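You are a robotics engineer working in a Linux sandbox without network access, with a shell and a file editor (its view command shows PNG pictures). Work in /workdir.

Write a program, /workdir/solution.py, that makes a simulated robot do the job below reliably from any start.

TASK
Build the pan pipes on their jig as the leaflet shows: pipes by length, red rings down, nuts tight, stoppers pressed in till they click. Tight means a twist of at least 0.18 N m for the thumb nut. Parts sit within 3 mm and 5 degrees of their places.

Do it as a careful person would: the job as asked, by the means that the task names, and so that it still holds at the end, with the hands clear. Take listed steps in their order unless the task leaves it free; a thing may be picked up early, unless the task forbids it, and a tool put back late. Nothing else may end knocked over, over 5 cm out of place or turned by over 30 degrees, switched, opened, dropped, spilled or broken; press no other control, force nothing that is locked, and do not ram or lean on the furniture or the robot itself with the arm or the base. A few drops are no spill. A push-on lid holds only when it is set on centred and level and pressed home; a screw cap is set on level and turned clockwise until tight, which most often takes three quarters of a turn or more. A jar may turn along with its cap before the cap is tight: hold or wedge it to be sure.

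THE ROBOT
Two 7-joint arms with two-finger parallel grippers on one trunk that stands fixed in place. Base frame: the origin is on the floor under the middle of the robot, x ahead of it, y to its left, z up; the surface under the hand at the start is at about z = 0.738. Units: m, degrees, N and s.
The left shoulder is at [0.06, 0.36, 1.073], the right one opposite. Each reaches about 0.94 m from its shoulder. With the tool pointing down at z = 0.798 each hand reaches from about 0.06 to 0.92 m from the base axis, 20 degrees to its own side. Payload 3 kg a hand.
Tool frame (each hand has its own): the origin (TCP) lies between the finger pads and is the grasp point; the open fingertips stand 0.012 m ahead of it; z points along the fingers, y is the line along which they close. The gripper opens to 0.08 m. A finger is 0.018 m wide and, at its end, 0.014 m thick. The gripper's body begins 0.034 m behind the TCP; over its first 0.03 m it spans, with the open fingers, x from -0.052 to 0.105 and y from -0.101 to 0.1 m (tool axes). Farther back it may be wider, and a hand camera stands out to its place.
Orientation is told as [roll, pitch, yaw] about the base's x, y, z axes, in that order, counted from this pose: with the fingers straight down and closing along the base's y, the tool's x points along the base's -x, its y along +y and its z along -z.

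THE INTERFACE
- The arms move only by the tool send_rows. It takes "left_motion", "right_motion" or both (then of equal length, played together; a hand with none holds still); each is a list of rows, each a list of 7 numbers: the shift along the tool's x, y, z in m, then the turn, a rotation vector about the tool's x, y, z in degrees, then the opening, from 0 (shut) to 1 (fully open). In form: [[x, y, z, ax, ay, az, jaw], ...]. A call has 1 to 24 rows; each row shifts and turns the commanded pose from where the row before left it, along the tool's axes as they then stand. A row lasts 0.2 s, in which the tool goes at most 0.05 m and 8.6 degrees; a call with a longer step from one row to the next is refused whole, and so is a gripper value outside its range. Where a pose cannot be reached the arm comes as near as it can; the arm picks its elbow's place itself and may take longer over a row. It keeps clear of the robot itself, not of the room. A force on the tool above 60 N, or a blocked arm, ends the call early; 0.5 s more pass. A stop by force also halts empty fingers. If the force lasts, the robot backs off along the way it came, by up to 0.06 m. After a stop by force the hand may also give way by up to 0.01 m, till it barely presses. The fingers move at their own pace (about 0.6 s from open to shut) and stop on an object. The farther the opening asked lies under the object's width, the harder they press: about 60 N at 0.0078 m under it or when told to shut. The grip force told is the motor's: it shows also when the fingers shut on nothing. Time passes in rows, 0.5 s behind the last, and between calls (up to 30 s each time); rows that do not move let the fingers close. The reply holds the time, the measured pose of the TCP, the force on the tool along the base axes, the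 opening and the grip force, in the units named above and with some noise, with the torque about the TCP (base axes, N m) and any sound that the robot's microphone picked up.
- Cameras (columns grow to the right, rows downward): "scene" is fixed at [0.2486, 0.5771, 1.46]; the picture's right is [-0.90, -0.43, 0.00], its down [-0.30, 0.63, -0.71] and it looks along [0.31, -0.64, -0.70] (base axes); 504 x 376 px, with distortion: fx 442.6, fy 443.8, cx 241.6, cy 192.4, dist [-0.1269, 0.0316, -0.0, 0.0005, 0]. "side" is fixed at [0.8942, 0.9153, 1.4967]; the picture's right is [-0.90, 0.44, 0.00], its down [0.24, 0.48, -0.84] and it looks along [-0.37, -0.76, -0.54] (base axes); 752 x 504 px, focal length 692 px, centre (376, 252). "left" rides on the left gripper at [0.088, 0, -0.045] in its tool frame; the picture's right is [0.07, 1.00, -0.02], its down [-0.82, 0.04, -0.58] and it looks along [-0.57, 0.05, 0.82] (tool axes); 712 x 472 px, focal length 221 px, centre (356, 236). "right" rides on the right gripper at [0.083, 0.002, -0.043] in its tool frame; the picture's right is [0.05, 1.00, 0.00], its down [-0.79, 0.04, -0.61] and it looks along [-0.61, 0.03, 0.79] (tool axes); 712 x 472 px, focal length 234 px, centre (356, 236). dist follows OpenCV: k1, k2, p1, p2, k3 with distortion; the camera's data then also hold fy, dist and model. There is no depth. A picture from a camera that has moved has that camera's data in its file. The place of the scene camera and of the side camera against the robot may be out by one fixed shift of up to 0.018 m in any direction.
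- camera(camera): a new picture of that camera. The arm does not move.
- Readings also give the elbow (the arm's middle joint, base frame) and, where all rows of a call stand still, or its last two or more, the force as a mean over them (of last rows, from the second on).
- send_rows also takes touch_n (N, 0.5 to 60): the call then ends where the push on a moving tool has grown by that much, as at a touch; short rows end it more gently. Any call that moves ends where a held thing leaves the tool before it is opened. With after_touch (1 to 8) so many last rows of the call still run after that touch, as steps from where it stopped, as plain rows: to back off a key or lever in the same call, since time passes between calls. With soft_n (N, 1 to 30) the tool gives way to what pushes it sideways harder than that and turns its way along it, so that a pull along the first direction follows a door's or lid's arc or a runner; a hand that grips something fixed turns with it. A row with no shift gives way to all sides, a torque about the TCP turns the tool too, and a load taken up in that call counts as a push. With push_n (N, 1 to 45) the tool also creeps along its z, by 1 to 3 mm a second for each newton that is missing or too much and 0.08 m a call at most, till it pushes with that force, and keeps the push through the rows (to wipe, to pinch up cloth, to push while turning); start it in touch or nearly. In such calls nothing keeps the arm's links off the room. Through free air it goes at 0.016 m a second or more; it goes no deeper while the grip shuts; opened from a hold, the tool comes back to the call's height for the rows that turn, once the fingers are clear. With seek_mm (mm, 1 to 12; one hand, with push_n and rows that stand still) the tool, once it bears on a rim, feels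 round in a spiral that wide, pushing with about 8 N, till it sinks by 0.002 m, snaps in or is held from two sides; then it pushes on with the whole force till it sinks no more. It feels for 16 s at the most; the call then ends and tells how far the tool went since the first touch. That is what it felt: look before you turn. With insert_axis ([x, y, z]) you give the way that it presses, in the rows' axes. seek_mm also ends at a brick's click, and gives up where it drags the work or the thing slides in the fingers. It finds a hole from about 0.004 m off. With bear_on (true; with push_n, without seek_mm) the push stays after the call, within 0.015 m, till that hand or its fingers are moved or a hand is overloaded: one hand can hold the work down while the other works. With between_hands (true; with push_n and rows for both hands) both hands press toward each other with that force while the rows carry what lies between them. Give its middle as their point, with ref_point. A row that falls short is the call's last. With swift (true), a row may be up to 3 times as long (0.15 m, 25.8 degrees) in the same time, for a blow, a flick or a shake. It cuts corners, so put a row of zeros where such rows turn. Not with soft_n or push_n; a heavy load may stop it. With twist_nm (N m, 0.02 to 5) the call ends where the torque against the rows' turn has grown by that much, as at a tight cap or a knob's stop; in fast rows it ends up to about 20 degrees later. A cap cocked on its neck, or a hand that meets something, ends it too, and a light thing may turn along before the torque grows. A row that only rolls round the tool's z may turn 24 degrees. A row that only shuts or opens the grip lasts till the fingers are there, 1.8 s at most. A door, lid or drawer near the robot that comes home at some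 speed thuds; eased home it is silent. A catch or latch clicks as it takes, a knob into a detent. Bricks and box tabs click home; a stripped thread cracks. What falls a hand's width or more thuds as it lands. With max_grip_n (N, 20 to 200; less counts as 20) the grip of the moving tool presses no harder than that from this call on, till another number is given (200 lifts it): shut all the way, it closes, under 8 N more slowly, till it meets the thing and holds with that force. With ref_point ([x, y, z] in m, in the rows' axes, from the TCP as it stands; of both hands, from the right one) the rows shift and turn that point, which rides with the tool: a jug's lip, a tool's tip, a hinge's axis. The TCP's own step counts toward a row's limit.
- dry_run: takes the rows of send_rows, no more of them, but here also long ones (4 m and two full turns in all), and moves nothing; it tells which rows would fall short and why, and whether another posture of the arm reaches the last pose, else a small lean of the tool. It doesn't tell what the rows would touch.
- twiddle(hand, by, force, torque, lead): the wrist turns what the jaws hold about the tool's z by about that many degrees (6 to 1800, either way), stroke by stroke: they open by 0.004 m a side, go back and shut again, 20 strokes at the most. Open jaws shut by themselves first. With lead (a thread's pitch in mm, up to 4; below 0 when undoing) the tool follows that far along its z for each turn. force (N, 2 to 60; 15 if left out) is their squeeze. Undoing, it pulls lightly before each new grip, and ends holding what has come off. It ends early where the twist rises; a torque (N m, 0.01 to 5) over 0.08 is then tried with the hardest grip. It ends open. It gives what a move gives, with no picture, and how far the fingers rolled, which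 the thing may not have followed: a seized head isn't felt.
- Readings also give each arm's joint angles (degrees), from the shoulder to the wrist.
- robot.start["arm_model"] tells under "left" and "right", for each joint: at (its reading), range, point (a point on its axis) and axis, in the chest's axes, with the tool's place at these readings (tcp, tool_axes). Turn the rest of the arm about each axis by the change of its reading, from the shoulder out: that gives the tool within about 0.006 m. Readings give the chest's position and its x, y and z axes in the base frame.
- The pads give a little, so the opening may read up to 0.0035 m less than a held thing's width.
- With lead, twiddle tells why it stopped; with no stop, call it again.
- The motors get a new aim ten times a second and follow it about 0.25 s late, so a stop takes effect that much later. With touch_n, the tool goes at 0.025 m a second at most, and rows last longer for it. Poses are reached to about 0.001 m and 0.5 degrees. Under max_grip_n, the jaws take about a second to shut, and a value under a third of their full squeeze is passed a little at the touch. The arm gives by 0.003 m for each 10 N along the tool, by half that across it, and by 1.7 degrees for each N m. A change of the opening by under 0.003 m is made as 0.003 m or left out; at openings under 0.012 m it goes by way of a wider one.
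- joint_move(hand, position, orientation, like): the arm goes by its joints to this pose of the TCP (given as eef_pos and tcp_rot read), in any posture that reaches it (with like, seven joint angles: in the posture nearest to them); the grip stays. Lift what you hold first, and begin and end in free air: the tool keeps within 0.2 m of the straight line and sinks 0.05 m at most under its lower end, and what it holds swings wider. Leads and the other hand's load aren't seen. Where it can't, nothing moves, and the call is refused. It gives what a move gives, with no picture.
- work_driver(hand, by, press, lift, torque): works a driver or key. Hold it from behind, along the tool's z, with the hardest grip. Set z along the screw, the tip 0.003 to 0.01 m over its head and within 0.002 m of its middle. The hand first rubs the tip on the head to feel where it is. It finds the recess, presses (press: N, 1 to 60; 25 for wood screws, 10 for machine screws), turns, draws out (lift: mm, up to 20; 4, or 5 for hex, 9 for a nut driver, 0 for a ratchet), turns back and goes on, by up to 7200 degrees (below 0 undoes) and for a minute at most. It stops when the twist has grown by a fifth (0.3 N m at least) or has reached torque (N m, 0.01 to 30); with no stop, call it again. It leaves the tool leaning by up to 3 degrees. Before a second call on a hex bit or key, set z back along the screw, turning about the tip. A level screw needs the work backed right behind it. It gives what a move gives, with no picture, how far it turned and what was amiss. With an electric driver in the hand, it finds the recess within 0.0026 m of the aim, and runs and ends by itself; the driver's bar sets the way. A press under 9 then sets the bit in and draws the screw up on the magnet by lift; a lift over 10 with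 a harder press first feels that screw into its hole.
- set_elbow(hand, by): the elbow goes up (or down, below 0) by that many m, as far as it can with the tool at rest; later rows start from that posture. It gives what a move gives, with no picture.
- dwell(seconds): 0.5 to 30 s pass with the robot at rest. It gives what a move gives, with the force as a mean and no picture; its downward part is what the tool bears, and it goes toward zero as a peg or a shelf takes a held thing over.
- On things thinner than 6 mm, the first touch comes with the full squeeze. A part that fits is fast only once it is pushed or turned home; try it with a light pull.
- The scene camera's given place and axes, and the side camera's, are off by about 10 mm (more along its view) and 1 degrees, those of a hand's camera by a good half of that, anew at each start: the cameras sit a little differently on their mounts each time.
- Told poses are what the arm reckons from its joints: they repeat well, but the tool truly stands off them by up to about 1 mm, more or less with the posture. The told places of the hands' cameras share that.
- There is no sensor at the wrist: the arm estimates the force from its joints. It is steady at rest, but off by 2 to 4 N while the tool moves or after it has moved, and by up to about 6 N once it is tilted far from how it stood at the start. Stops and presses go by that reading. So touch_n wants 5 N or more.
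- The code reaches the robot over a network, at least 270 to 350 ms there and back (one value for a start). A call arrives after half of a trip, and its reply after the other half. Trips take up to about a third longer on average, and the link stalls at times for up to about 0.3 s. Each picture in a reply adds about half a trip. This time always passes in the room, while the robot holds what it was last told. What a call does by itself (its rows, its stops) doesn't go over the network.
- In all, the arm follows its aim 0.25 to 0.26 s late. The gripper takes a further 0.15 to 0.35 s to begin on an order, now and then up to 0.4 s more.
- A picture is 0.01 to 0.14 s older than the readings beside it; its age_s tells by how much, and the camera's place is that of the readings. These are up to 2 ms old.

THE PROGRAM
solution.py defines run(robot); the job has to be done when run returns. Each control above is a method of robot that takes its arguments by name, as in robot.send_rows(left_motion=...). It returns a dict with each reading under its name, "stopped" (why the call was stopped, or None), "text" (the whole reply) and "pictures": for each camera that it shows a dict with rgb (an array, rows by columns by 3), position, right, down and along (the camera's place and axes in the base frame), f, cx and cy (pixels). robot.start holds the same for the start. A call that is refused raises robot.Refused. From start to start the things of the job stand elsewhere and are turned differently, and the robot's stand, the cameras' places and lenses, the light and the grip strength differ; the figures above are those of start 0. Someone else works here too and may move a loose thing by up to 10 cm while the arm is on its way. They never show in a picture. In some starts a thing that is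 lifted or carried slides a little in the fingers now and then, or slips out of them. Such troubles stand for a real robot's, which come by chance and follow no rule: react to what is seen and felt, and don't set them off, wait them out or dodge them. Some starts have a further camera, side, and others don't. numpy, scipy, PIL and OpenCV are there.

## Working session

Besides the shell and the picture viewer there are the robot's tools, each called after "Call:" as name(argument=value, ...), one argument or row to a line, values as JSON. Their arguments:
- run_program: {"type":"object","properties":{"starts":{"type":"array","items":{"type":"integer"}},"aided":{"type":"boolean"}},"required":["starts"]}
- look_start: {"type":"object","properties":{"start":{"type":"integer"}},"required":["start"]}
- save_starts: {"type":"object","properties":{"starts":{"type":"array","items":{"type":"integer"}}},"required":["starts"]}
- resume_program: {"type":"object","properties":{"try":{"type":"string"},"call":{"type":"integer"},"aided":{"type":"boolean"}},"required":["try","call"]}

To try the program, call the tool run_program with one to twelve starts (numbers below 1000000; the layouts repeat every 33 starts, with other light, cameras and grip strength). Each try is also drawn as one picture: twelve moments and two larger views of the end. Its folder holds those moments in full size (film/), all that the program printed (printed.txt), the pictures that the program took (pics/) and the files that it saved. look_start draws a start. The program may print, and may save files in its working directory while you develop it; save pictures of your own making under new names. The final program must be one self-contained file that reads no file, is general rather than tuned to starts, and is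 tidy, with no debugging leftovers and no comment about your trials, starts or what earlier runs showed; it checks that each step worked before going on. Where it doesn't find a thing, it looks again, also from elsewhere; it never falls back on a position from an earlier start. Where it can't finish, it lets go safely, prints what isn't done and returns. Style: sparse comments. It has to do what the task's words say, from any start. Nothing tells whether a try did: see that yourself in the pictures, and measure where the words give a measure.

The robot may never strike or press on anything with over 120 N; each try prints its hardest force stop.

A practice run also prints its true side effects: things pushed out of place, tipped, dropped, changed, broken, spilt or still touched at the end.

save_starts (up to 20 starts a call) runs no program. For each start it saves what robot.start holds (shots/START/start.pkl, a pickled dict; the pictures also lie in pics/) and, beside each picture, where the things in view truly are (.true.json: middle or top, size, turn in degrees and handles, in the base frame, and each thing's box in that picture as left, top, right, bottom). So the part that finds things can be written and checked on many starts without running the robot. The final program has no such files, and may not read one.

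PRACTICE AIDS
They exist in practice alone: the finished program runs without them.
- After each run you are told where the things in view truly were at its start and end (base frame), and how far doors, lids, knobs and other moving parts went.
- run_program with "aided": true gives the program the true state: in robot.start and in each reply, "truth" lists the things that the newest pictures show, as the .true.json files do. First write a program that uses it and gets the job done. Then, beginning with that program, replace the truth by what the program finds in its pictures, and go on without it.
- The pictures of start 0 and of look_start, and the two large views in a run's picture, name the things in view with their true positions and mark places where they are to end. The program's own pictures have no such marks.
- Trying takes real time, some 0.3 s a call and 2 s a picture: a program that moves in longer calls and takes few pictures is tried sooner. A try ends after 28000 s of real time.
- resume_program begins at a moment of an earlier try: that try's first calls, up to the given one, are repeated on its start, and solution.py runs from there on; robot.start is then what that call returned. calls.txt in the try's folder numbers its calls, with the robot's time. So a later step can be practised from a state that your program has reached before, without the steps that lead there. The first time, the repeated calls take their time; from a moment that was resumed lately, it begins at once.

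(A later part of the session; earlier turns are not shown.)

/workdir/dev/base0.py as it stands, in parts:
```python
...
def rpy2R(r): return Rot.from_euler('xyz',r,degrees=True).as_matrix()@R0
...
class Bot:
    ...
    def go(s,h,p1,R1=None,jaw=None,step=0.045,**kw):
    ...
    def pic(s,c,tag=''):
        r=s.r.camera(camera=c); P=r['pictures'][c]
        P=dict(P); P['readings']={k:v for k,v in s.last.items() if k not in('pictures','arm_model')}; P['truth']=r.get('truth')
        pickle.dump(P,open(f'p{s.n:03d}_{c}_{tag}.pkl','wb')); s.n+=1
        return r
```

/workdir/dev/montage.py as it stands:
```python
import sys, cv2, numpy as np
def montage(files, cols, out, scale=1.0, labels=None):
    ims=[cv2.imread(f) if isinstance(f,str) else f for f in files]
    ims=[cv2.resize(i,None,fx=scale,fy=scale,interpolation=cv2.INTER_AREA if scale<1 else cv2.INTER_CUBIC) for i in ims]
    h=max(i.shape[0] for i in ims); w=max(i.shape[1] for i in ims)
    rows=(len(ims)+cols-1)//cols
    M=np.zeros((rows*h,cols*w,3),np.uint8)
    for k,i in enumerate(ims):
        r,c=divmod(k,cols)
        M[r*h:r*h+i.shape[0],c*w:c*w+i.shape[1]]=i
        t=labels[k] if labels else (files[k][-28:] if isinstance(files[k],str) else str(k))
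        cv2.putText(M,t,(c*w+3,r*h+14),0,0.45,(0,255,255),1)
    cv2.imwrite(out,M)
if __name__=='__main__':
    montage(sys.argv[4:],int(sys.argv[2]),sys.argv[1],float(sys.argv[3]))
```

View /workdir/pics/m.png

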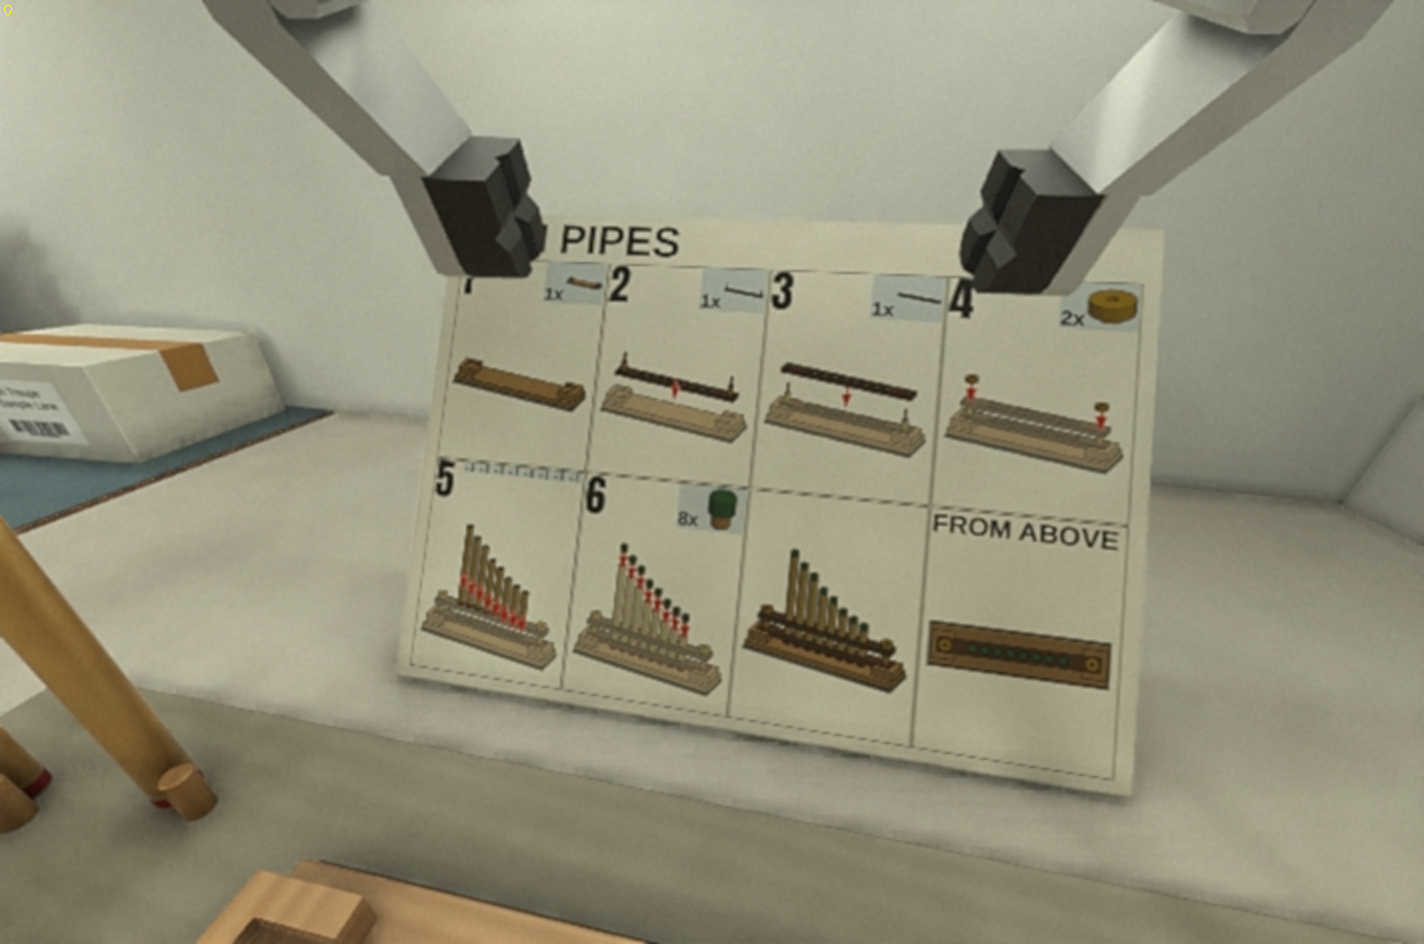

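View /workdir/pics/m2.png

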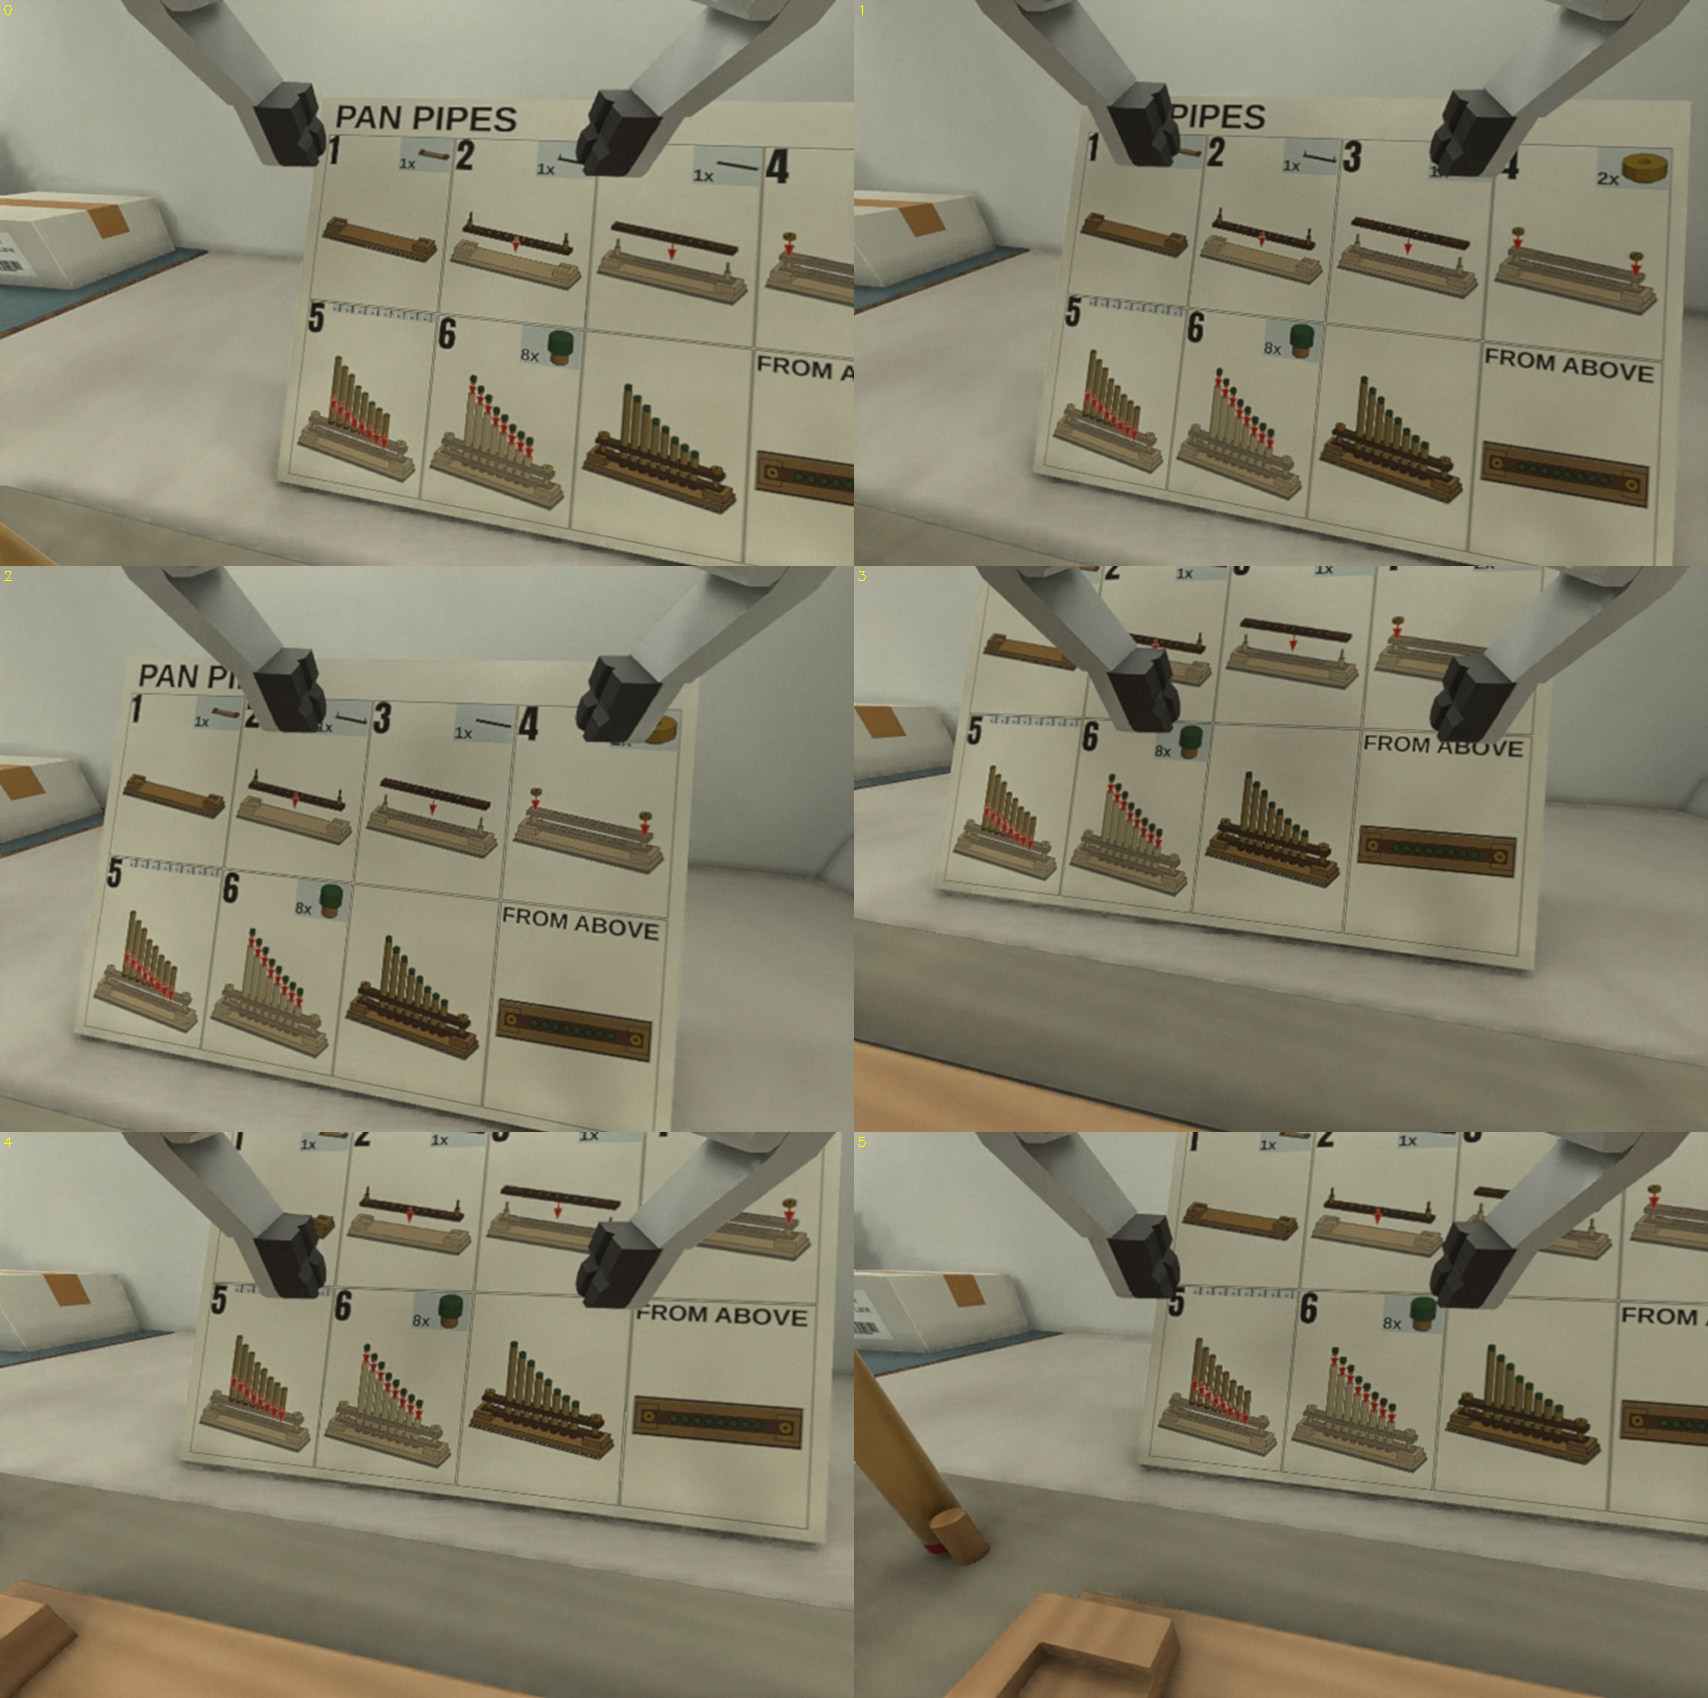

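```bash
cd /workdir && python3 - <<'EOF'
import cv2,glob,sys
sys.path.insert(0,'dev')
from montage import montage
fs=sorted(glob.glob('runs/002_start0/pics/*right.png'))
ims=[cv2.rotate(cv2.imread(f),cv2.ROTATE_180) for f in fs]
montage(ims[8:12],2,'pics/m.png',1.3)
montage(ims[12:16],2,'pics/m2.png',1.3)
EOF
```

```text
(no output)
```

View /workdir/pics/m.png

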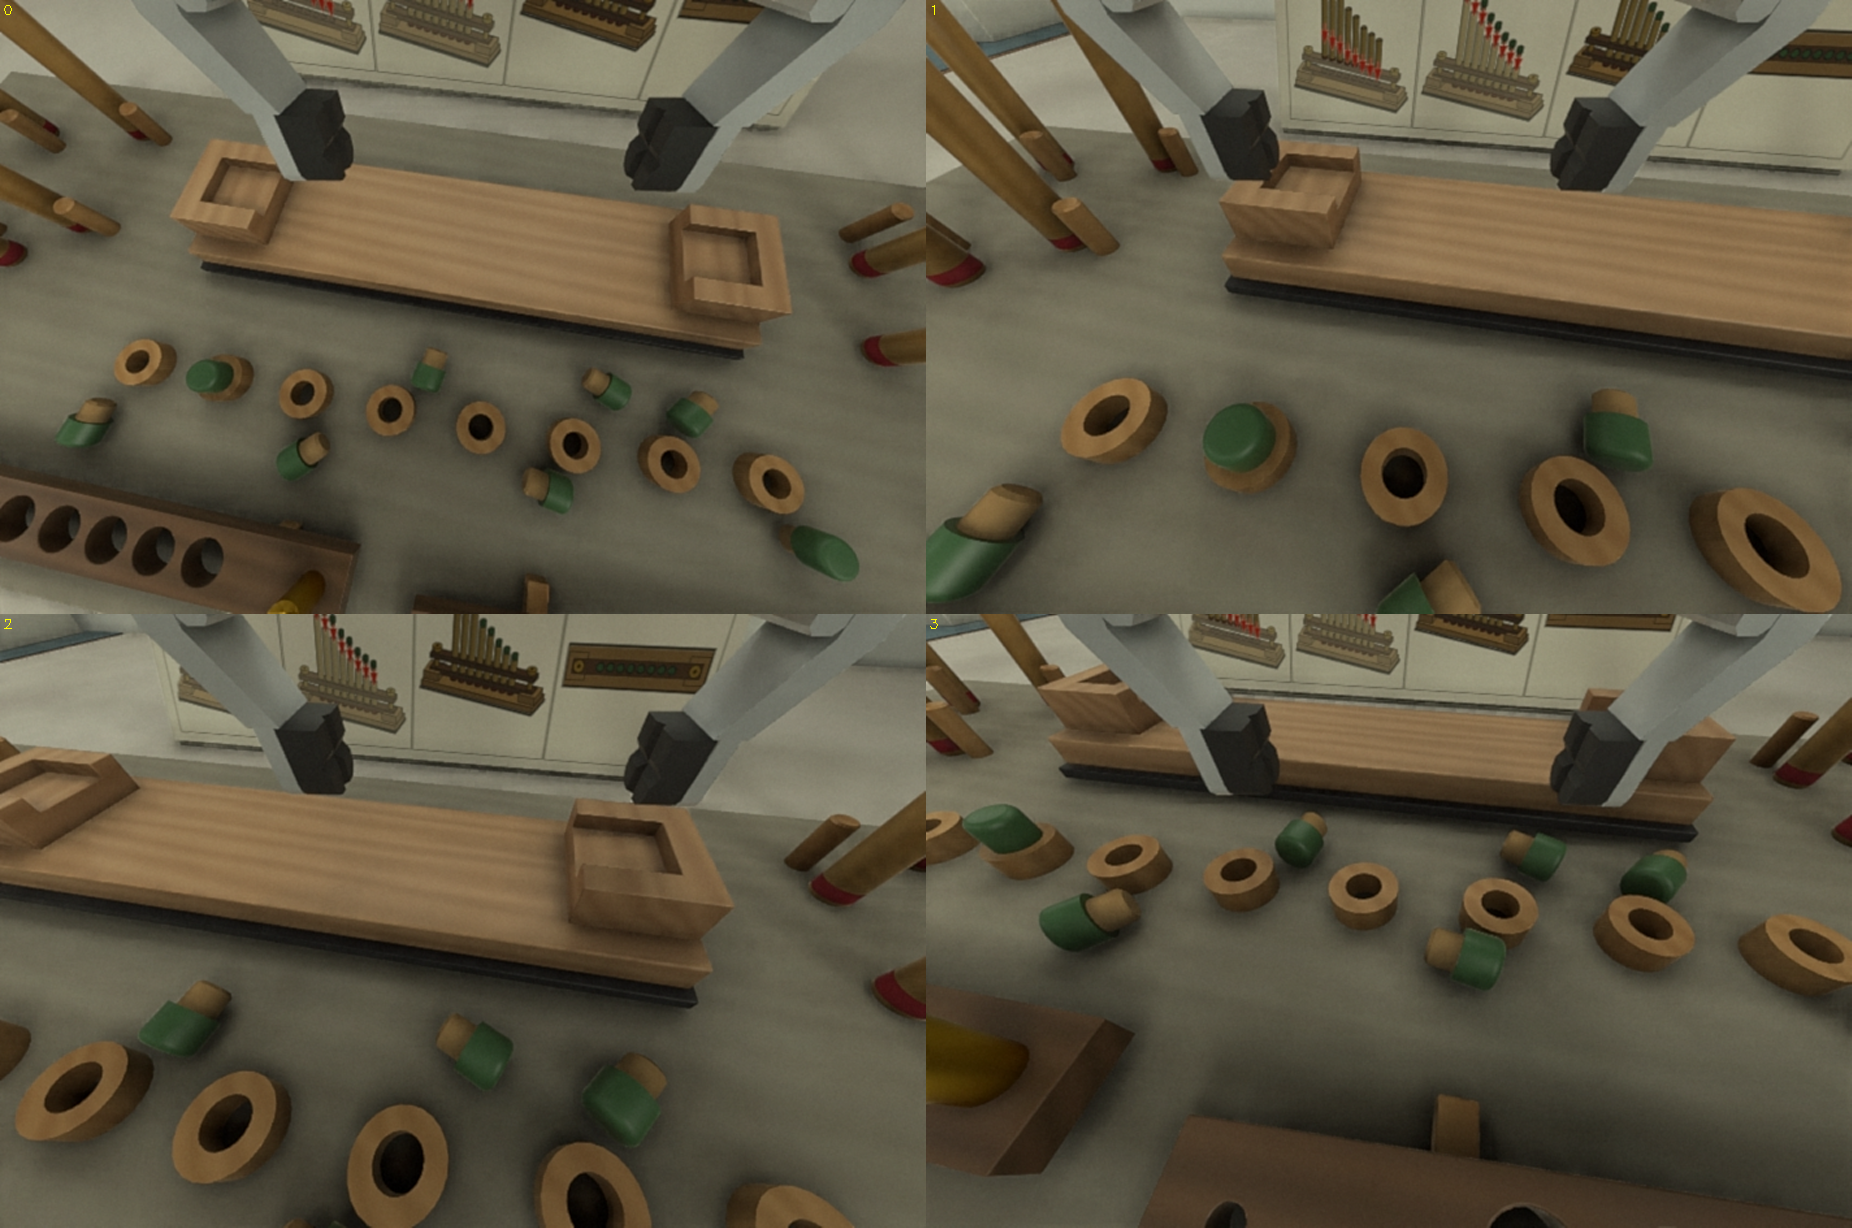

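View /workdir/pics/m2.png

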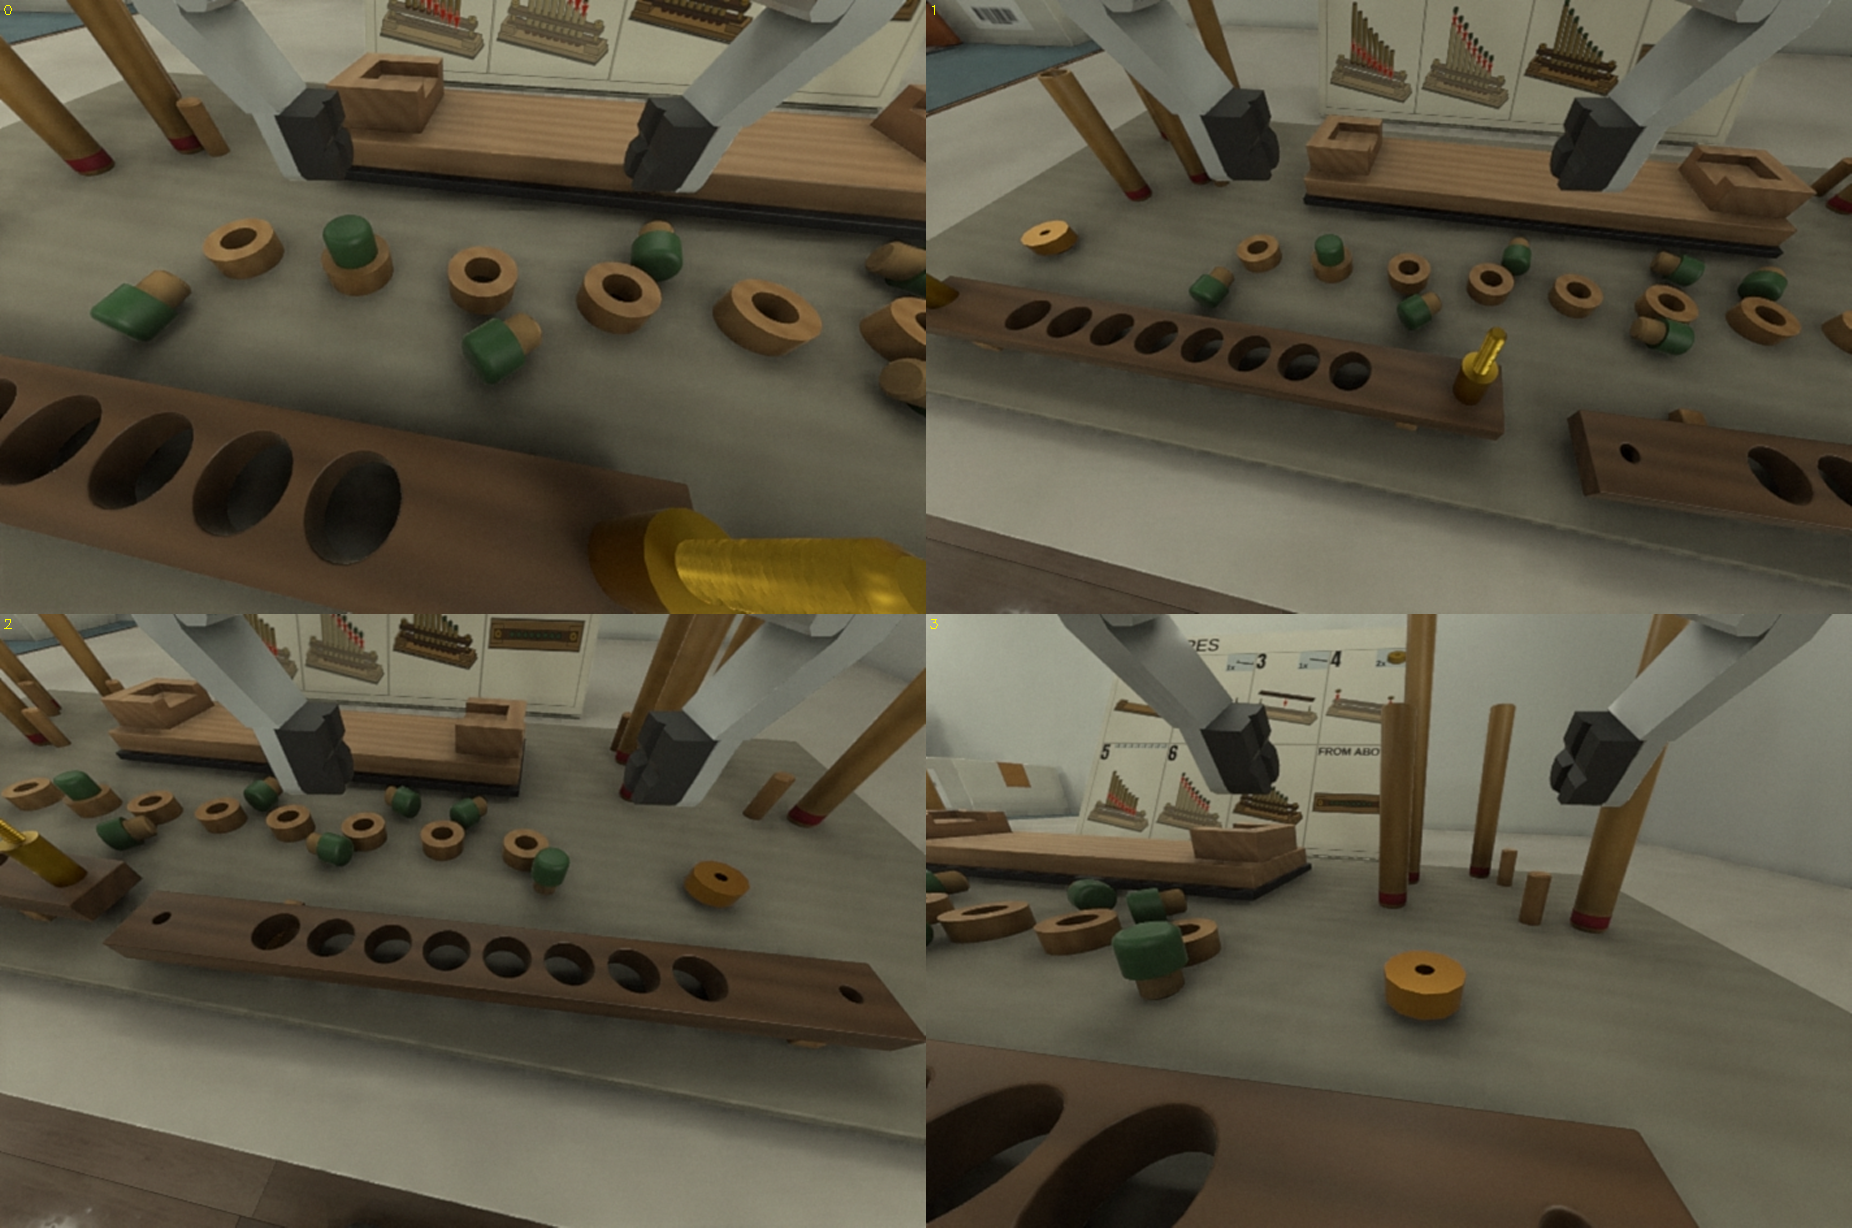

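View /workdir/runs/002_start0/film.png

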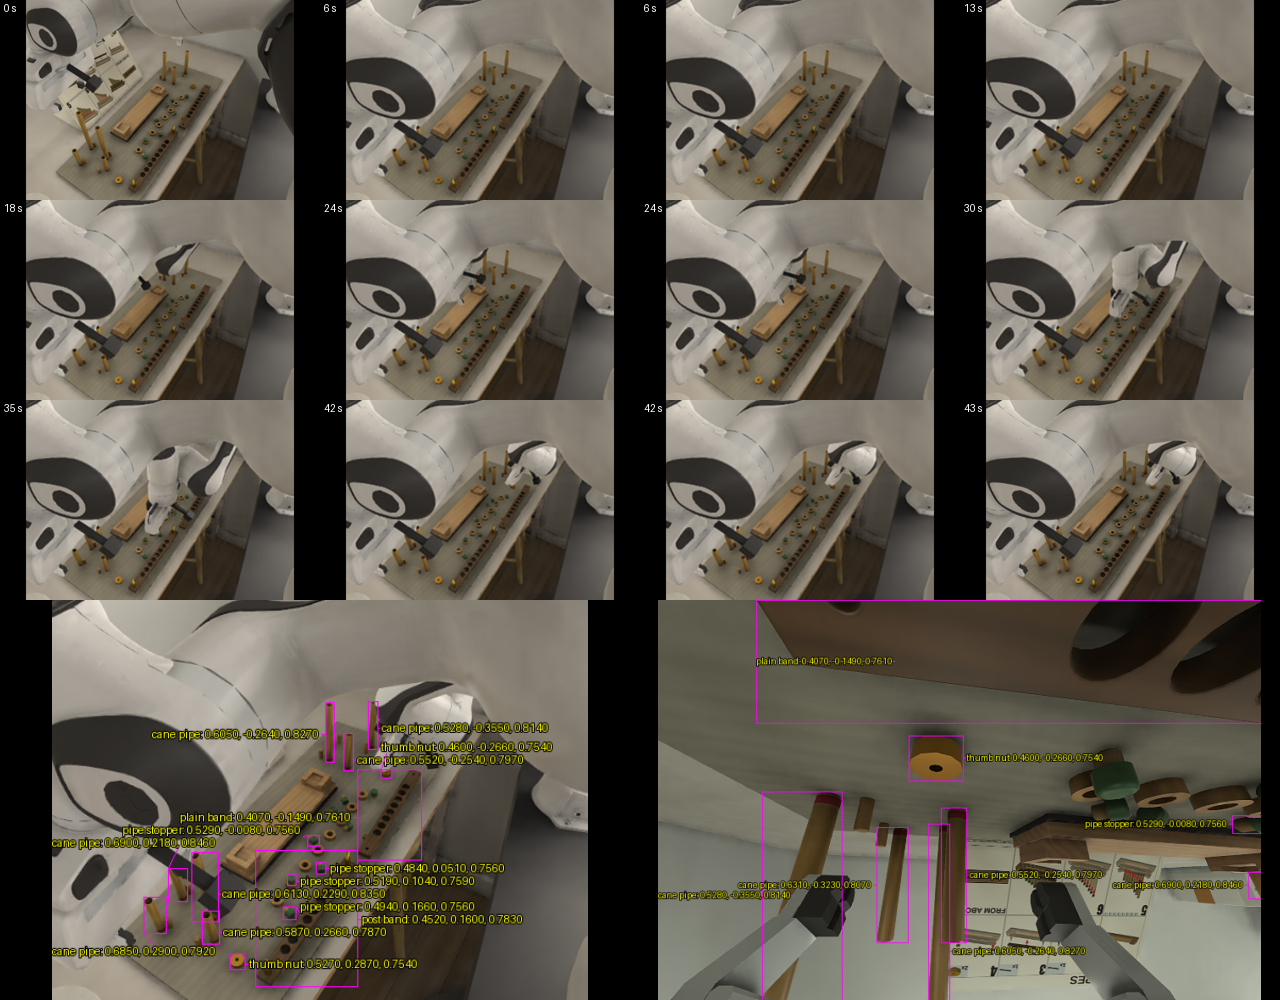

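Call:
save_starts(
  starts=[33,34,35,36,37,66,67,40,43],
)

```text
shots/33: start.pkl, pics/000_scene.true.json, pics/000_right.true.json, pics/000_left.true.json, pics/000_side.true.json
shots/34: start.pkl, pics/000_scene.true.json, pics/000_right.true.json, pics/000_left.true.json, pics/000_side.true.json
shots/35: start.pkl, pics/000_scene.true.json, pics/000_right.true.json, pics/000_left.true.json, pics/000_side.true.json
shots/36: start.pkl, pics/000_scene.true.json, pics/000_right.true.json, pics/000_left.true.json, pics/000_side.true.json
shots/37: start.pkl, pics/000_scene.true.json, pics/000_right.true.json, pics/000_left.true.json, pics/000_side.true.json
shots/66: start.pkl, pics/000_scene.true.json, pics/000_right.true.json, pics/000_left.true.json, pics/000_side.true.json
shots/67: start.pkl, pics/000_scene.true.json, pics/000_right.true.json, pics/000_left.true.json, pics/000_side.true.json
shots/40: start.pkl, pics/000_scene.true.json, pics/000_right.true.json, pics/000_left.true.json, pics/000_side.true.json
shots/43: start.pkl, pics/000_scene.true.json, pics/000_right.true.json, pics/000_left.true.json, pics/000_side.true.json
```

```bash
cd /workdir && cat > dev/truth.py <<'EOF'
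import json,glob
def things(s):
    th={}
    for f in glob.glob(f'/workdir/shots/{s}/pics/*.true.json'):
        for t in json.load(open(f))['things']:
            th[(t['name'],tuple(t.get('centre',t.get('top',[]))))]=t
    return list(th.values())
EOF
python3 - <<'EOF'
import json,glob,pickle,sys,numpy as np
sys.path.insert(0,'dev')
from truth import things
for s in sorted(int(x.split('/')[1]) for x in glob.glob('shots/*')):
    th=things(s)
    P=[t for t in th if t['name']=='cane pipe']; P.sort(key=lambda t:-t['size'][2])
    c=np.array([t['centre'] for t in P]); m=c.mean(0)
    L=c[c[:,1]>m[1]]; R=c[c[:,1]<m[1]]
    d=L.mean(0)-R.mean(0)
    D=np.linalg.norm(c[:,None,:2]-c[None,:,:2],axis=2)+np.eye(len(c))
    pb=[t for t in th if t['name']=='post band'][0]; pl=[t for t in th if t['name']=='plain band'][0]
    print(s,'mid',m[:2].round(2),'yaw%d'%np.degrees(np.arctan2(d[1],d[0])),'sep%.2f'%np.linalg.norm(d[:2]),''.join('L' if y>m[1] else 'R' for y in c[:,1]),'min%.3f'%D.min(),'z',P[0]['foot_top_z'][0],'len',pb['size'][0],'ptilt',set(t['tilt'] for t in P),'band',pb['yaw'],pb['tilt'],pl['yaw'],pl['tilt'],'nut',[t['tilt'] for t in th if t['name']=='thumb nut'],[t['tilt'] for t in th if t['name']=='pipe stopper'],set(t['name'] for t in th)-{'cane pipe','thumb nut','pipe stopper','post band','plain band'} or '')
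EOF
```

```text
0 mid [ 0.61 -0.02] yaw83 sep0.55 LLRRRRLL min0.045 z 0.748 len 0.283 ptilt {0} band 83.0 0 86.0 0 nut [0, 0] [93, 0, 93, 93] 
1 mid [0.73 0.02] yaw96 sep0.57 RRLLLRRL min0.051 z 0.738 len 0.29 ptilt {0} band 92.0 0 102.0 2 nut [0, 0] [93, 93, 93, 93] 
2 mid [ 0.61 -0.07] yaw83 sep0.54 RRLLLRLR min0.051 z 0.736 len 0.291 ptilt {0} band 88.0 0 70.0 0 nut [0, 0] [93, 0, 93, 0] 
3 mid [ 0.61 -0.11] yaw83 sep0.57 RLLLRLRR min0.035 z 0.752 len 0.293 ptilt {0} band -97.0 0 95.0 0 nut [0, 0] [93, 93, 93, 0] 
4 mid [0.71 0.08] yaw103 sep0.58 RLRRLLLR min0.041 z 0.749 len 0.297 ptilt {0} band -79.0 0 105.0 0 nut [0, 0] [93, 93, 93, 93] 
5 mid [0.66 0.01] yaw86 sep0.58 LLRRLRRL min0.060 z 0.755 len 0.288 ptilt {0} band -94.0 0 68.0 2 nut [0, 0] [93, 93, 93, 2] 
6 mid [ 0.74 -0.09] yaw88 sep0.55 LRLRRLRL min0.043 z 0.74 len 0.283 ptilt {0} band 83.0 2 75.0 2 nut [0, 0] [93, 93, 93, 0] 
7 mid [0.59 0.  ] yaw88 sep0.56 LRLRLRLR min0.054 z 0.748 len 0.29 ptilt {0} band -102.0 2 -90.0 0 nut [0, 0] [93, 0, 0, 0] 
8 mid [ 0.61 -0.13] yaw86 sep0.57 LRLRRLLR min0.061 z 0.739 len 0.301 ptilt {0} band -95.0 0 -95.0 0 nut [0, 0] [0, 93, 93, 0] 
9 mid [ 0.65 -0.03] yaw86 sep0.57 RRRLLRLL min0.048 z 0.755 len 0.293 ptilt {0} band -94.0 0 88.0 0 nut [0, 0] [93, 93, 93, 93] 
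10 mid [ 0.53 -0.22] yaw76 sep0.57 LLLLRRRR min0.040 z 0.748 len 0.294 ptilt {0} band 83.0 0 -104.0 0 nut [0, 0] [93, 93, 93, 93] 
11 mid [ 0.67 -0.06] yaw96 sep0.57 RLRLLLRR min0.054 z 0.754 len 0.29 ptilt {0} band 82.0 2 105.0 2 nut [0, 0] [93, 0, 93, 93] 
13 mid [ 0.72 -0.2 ] yaw83 sep0.58 RLLRLLRR min0.038 z 0.746 len 0.301 ptilt {0} band 80.0 0 74.0 2 nut [0, 0] [93, 93, 93, 0] 
14 mid [ 0.69 -0.04] yaw85 sep0.56 LLLRRRLR min0.049 z 0.752 len 0.283 ptilt {0} band -95.0 0 -95.0 0 nut [0, 0] [93, 2, 0, 93] 
15 mid [0.74 0.07] yaw98 sep0.56 RLRLRLRL min0.049 z 0.74 len 0.282 ptilt {0} band 93.0 0 107.0 0 nut [0, 0] [0, 93, 93, 0] 
16 mid [ 0.7  -0.18] yaw84 sep0.55 LRRRLLLR min0.051 z 0.741 len 0.291 ptilt {0} band -98.0 0 82.0 0 nut [0, 0] [93, 93, 93, 93] 
17 mid [0.61 0.03] yaw90 sep0.55 RLLRLRLR min0.046 z 0.75 len 0.283 ptilt {0} band -89.0 0 -89.0 0 nut [0, 0] [180, 93, 3, 3] 
18 mid [0.67 0.13] yaw97 sep0.56 LRRLLRLR min0.049 z 0.752 len 0.286 ptilt {0} band -81.0 0 83.0 2 nut [0, 0] [93, 93, 93, 93] 
19 mid [ 0.66 -0.17] yaw80 sep0.56 RLLRLLRR min0.042 z 0.752 len 0.287 ptilt {0} band -99.0 0 80.0 0 nut [0, 0] [2, 93, 93, 93] 
33 mid [ 0.61 -0.02] yaw83 sep0.55 LLRRRRLL min0.045 z 0.748 len 0.283 ptilt {0} band 83.0 0 86.0 0 nut [0, 0] [93, 0, 93, 93] 
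34 mid [0.73 0.02] yaw96 sep0.57 RRLLLRRL min0.051 z 0.738 len 0.29 ptilt {0} band 92.0 0 102.0 2 nut [0, 0] [93, 93, 93, 93] 
35 mid [ 0.61 -0.07] yaw83 sep0.54 RRLLLRLR min0.051 z 0.736 len 0.291 ptilt {0} band 88.0 0 70.0 0 nut [0, 0] [93, 0, 93, 0] 
36 mid [ 0.61 -0.11] yaw83 sep0.57 RLLLRLRR min0.035 z 0.752 len 0.293 ptilt {0} band -97.0 0 95.0 0 nut [0, 0] [93, 93, 93, 0] 
37 mid [0.71 0.08] yaw103 sep0.58 RLRRLLLR min0.041 z 0.749 len 0.297 ptilt {0} band -79.0 0 105.0 0 nut [0, 0] [93, 93, 93, 93] 
40 mid [0.59 0.  ] yaw88 sep0.56 LRLRLRLR min0.054 z 0.748 len 0.29 ptilt {0} band -102.0 2 -90.0 0 nut [0, 0] [93, 0, 0, 0] 
43 mid [ 0.53 -0.22] yaw76 sep0.57 LLLLRRRR min0.040 z 0.748 len 0.294 ptilt {0} band 83.0 0 -104.0 0 nut [0, 0] [93, 93, 93, 93] 
66 mid [ 0.61 -0.02] yaw83 sep0.55 LLRRRRLL min0.045 z 0.748 len 0.283 ptilt {0} band 83.0 0 86.0 0 nut [0, 0] [93, 0, 93, 93] 
67 mid [0.73 0.02] yaw96 sep0.57 RRLLLRRL min0.051 z 0.738 len 0.29 ptilt {0} band 92.0 0 102.0 2 nut [0, 0] [93, 93, 93, 93] 
```

```bash
cd /workdir && python3 - <<'EOF'
import cv2,glob,sys,pickle,numpy as np
sys.path.insert(0,'dev')
from montage import montage
from truth import things
ims=[];lab=[]
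for s in [0,1,2,3,4,5,6,7,8,9,10,11,13,14,15,16,17,18,19,33,34,35,36,37,40,43,66,67]:
    th=things(s); c=np.array([t['centre'] for t in th if t['name']=='cane pipe']); m=c.mean(0)
    d=c[c[:,1]>m[1]].mean(0)-c[c[:,1]<m[1]].mean(0); d[2]=0; d/=np.linalg.norm(d); f=np.array([d[1],-d[0],0])
    D=pickle.load(open(f'shots/{s}/start.pkl','rb'))
    best=min(('left','right'),key=lambda h:abs((D['pictures'][h]['position']-m)@d))
    P=D['pictures'][best]
    u,v=np.meshgrid(np.linspace(.24,-.24,240),np.linspace(.27,-0.03,150))
    up=f*np.sin(np.radians(30))+np.array([0,0,1])*np.cos(np.radians(30))
    X=np.array([m[0],m[1],.745])+f*.16+u[...,None]*d+v[...,None]*up-P['position']
    z=X@P['along']
    im=cv2.remap(P['rgb'][...,::-1],(P['cx']+P['f']*(X@P['right'])/z).astype('f4'),(P['cy']+P['f']*(X@P['down'])/z).astype('f4'),cv2.INTER_CUBIC)
    ims.append(im);lab.append(str(s))
montage(ims,6,'pics/m.png',1.0,lab)
EOF
```

```text
(no output)
```

View /workdir/pics/m.png

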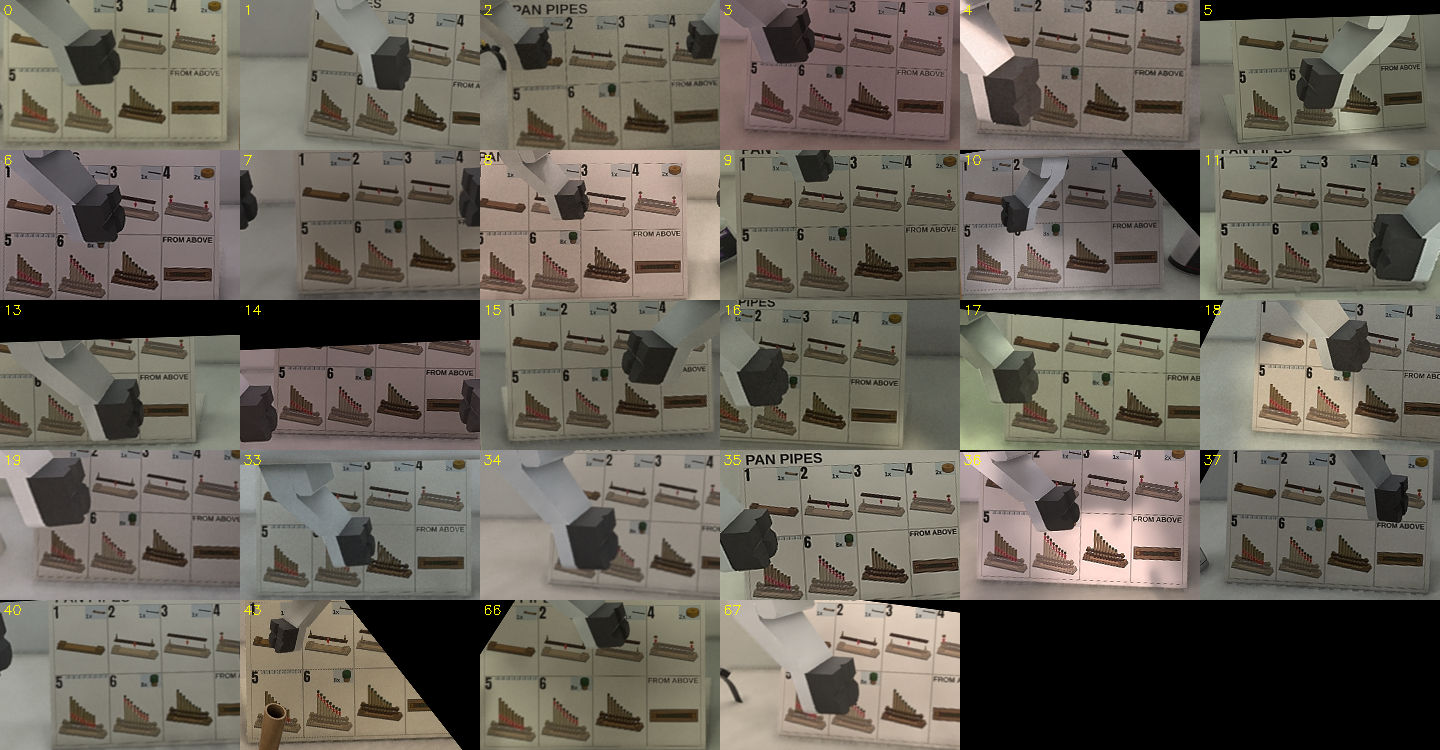

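```bash
cd /workdir && cat dev/base0.py > solution.py; cat >> solution.py <<'EOF'
CAM=np.array([.085,0,-.044]); AX=np.array([-.59,0,.807])
def aim(target,dist,rpy):
    R=rpy2R(rpy); return np.array(target)-R@AX*dist-R@CAM,R
def run(robot):
    b=Bot(robot)
    b.go('left',[0.45,0.45,1.12],[0,0,0])
    for h,sg in (('right',-1),('left',1)):
        b.go(h,[0.5,sg*0.1,1.08],[0,0,0])
        for tg,d,rpy in [((.52,-.02,.75),.36,(0,35,0)),((.5,-.02,.75),.24,(0,35,0)),((.5,.05,.75),.2,(0,35,0)),((.5,-.09,.75),.2,(0,35,0)),((.56,-.02,.75),.2,(0,35,0)),((.56,-.02,.75),.22,(0,0,0)),((.52,-.02,.75),.24,(0,25,45)),((.52,-.02,.75),.24,(0,20,90)),((.52,.05,.75),.22,(0,0,90)),((.52,-.02,.75),.24,(0,25,-45)),((.52,-.02,.75),.24,(0,20,-90)),((.52,-.08,.75),.22,(0,0,-90))]:
            p,R=aim(tg,d,rpy); b.go(h,p,R); b.pic(h,'cal')
            print(h,p.round(4),b.last[h+'_eef_pos'],b.last[h+'_tcp_rot'],b.last[h+'_joint angles'])
        b.go(h,[0.5,0,1.08],[0,0,0]); b.go(h,[0.45,sg*0.45,1.12],[0,0,0])
    b.go('right',[0.5,-0.08,1.08],[0,0,0])
    p,R=aim([.5,-.08,1.13],.30,(0,-50,-90)); b.go('left',p,R); print(b.last['text'])
    for yaw in (0,45,90,-45,-90):
        b.go('right',[0.5,-0.08,1.08],[0,0,yaw]); b.pic('left','hand')
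    b.go('right',[0.5,-0.08,1.08],[0,0,-90],jaw=.2);b.go('right',[0.5,-0.08,1.08],[0,0,-90],jaw=.2); b.pic('left','hand'); b.pic('right','own')
    b.go('right',[0.5,-0.08,1.08],[0,-40,90],jaw=1)
    for y,yaw in ((-0.02,90),(0.03,90),(0.02,55)):
        b.go('right',[0.5,y,1.11],[0,-40,yaw]); b.pic('left','pad'); print(b.last['text'])
EOF
```

```text
(no output)
```

Call:
run_program(
  starts=[0],
  aided=true,
)

```text
start 0: the program ran to its end; ended at 121 s after 78 calls; force stops 0; side effects: none; picture: runs/004_start0/film.png
truly, at the start (base frame, m): post band middle [0.452, 0.16, 0.783], turned 83.0 degrees; plain band middle [0.407, -0.149, 0.761], turned 86.0 degrees; cane pipe middle [0.69, 0.218, 0.846], turned -179.0 degrees; cane pipe middle [0.613, 0.229, 0.835], turned 91.0 degrees; cane pipe middle [0.605, -0.264, 0.827], turned -84.0 degrees; cane pipe middle [0.528, -0.355, 0.814], turned -63.0 degrees; cane pipe middle [0.631, -0.323, 0.807], turned 33.0 degrees; cane pipe middle [0.552, -0.254, 0.797], turned -51.0 degrees; cane pipe middle [0.685, 0.29, 0.792], turned 55.0 degrees; cane pipe middle [0.587, 0.266, 0.787], turned 37.0 degrees; thumb nut middle [0.527, 0.287, 0.754], turned 36.0 degrees; thumb nut middle [0.46, -0.266, 0.754], turned 145.0 degrees; pipe stopper middle [0.494, 0.166, 0.756], turned 89.0 degrees; pipe stopper middle [0.519, 0.104, 0.759], turned 110.0 degrees; pipe stopper middle [0.484, 0.051, 0.756], turned -161.0 degrees; pipe stopper middle [0.529, -0.008, 0.756], turned 90.0 degrees
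truly, at the end (base frame, m): post band middle [0.452, 0.16, 0.783], turned 83.0 degrees; plain band middle [0.407, -0.149, 0.761], turned 86.0 degrees; cane pipe middle [0.69, 0.218, 0.846], turned -179.0 degrees; cane pipe middle [0.613, 0.229, 0.835], turned 91.0 degrees; cane pipe middle [0.605, -0.264, 0.827], turned -84.0 degrees; cane pipe middle [0.528, -0.355, 0.814], turned -63.0 degrees; cane pipe middle [0.631, -0.323, 0.807], turned 33.0 degrees; cane pipe middle [0.552, -0.254, 0.797], turned -51.0 degrees; cane pipe middle [0.685, 0.29, 0.792], turned 55.0 degrees; cane pipe middle [0.587, 0.266, 0.787], turned 37.0 degrees; thumb nut middle [0.527, 0.287, 0.754], turned 36.0 degrees; thumb nut middle [0.46, -0.266, 0.754], turned 145.0 degrees; pipe stopper middle [0.494, 0.166, 0.756], turned 89.0 degrees; pipe stopper middle [0.519, 0.104, 0.759], turned 110.0 degrees; pipe stopper middle [0.484, 0.051, 0.756], turned -161.0 degrees; pipe stopper middle [0.529, -0.008, 0.756], turned 90.0 degrees
ft joints allow a turn about the tool's z of: [180.0, -210.0]
chest position: [0.0001, -0.0002, 1.0731]
chest axes: [[1.0, 0.0, 0.0], [0.0, 1.0, 0.0001], [0.0, -0.0001, 1.0]]
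time: 116.3
left_eef_pos: [0.4997, 0.1324, 1.1878]
left_tcp_rot: [-0.1, -49.9, -89.8]
left_ft_force: [1.8, -1.5, -2.4]
left_ft_torque: [0.12, 0.16, 0.0]
left_finger_gap: 0.08
left_grasp_force: 0.1
left_joint angles: [78.9, -38.5, -54.6, 134.7, 18.7, 47.5, -75.5]
left_elbow: [0.0952, 0.5288, 1.3501]
right_eef_pos: [0.5, -0.0199, 1.11]
right_tcp_rot: [0.0, -40.1, 89.9]
right_ft_force: [-1.5, -1.9, -1.5]
right_ft_torque: [0.29, -0.15, -0.11]
right_finger_gap: 0.08
right_grasp_force: 0.1
right_joint angles: [-14.6, -10.9, 42.7, 128.4, 56.4, 52.8, -94.4]
right_elbow: [0.0741, -0.306, 1.3948]
right joints allow a turn about the tool's z of: [220.0, -110.0]
chest position: [0.0001, -0.0003, 1.0731]
chest axes: [[1.0, 0.0, 0.0], [0.0, 1.0, 0.0002], [0.0, -0.0002, 1.0]]
time: 118.1
left_eef_pos: [0.4997, 0.1324, 1.1878]
left_tcp_rot: [0.0, -49.9, -89.8]
left_ft_force: [1.6, -1.5, -2.1]
left_ft_torque: [0.13, 0.06, -0.07]
left_finger_gap: 0.08
left_grasp_force: 0.1
left_joint angles: [78.9, -38.5, -54.6, 134.7, 18.8, 47.5, -75.5]
left_elbow: [0.0952, 0.5288, 1.3501]
right_eef_pos: [0.4996, 0.0305, 1.1105]
right_tcp_rot: [-0.1, -40.1, 90.0]
right_ft_force: [0.2, -1.6, -0.4]
right_ft_torque: [0.19, -0.15, 0.06]
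right_finger_gap: 0.08
right_grasp_force: 0.1
right_joint angles: [-12.4, -5.3, 46.9, 124.5, 53.1, 46.6, -88.5]
right_elbow: [0.0989, -0.307, 1.3929]
right joints allow a turn about the tool's z of: [210.0, -120.0]
chest position: [-0.0, -0.0003, 1.0731]
chest axes: [[1.0, 0.0, 0.0001], [0.0, 1.0, 0.0002], [-0.0001, -0.0002, 1.0]]
time: 120.5
left_eef_pos: [0.4998, 0.1327, 1.1878]
left_tcp_rot: [-0.1, -50.0, -89.8]
left_ft_force: [1.6, -0.2, -2.3]
left_ft_torque: [-0.04, 0.13, -0.1]
left_finger_gap: 0.08
left_grasp_force: 0.0
left_joint angles: [78.9, -38.5, -54.6, 134.6, 18.8, 47.6, -75.5]
left_elbow: [0.0952, 0.5288, 1.3501]
right_eef_pos: [0.5001, 0.0202, 1.1098]
right_tcp_rot: [0.3, -40.1, 54.7]
right_ft_force: [0.0, -1.1, 0.1]
right_ft_torque: [0.18, -0.08, 0.06]
right_finger_gap: 0.08
right_grasp_force: 0.0
right_joint angles: [-15.5, -14.2, 56.4, 133.5, 55.5, 22.9, -56.8]
right_elbow: [0.0469, -0.2851, 1.3911]
right joints allow a turn about the tool's z of: [180.0, -160.0]
chest position: [0.0001, -0.0, 1.0731]
chest axes: [[1.0, 0.0, 0.0], [0.0, 1.0, -0.0001], [0.0, 0.0001, 1.0]]
```

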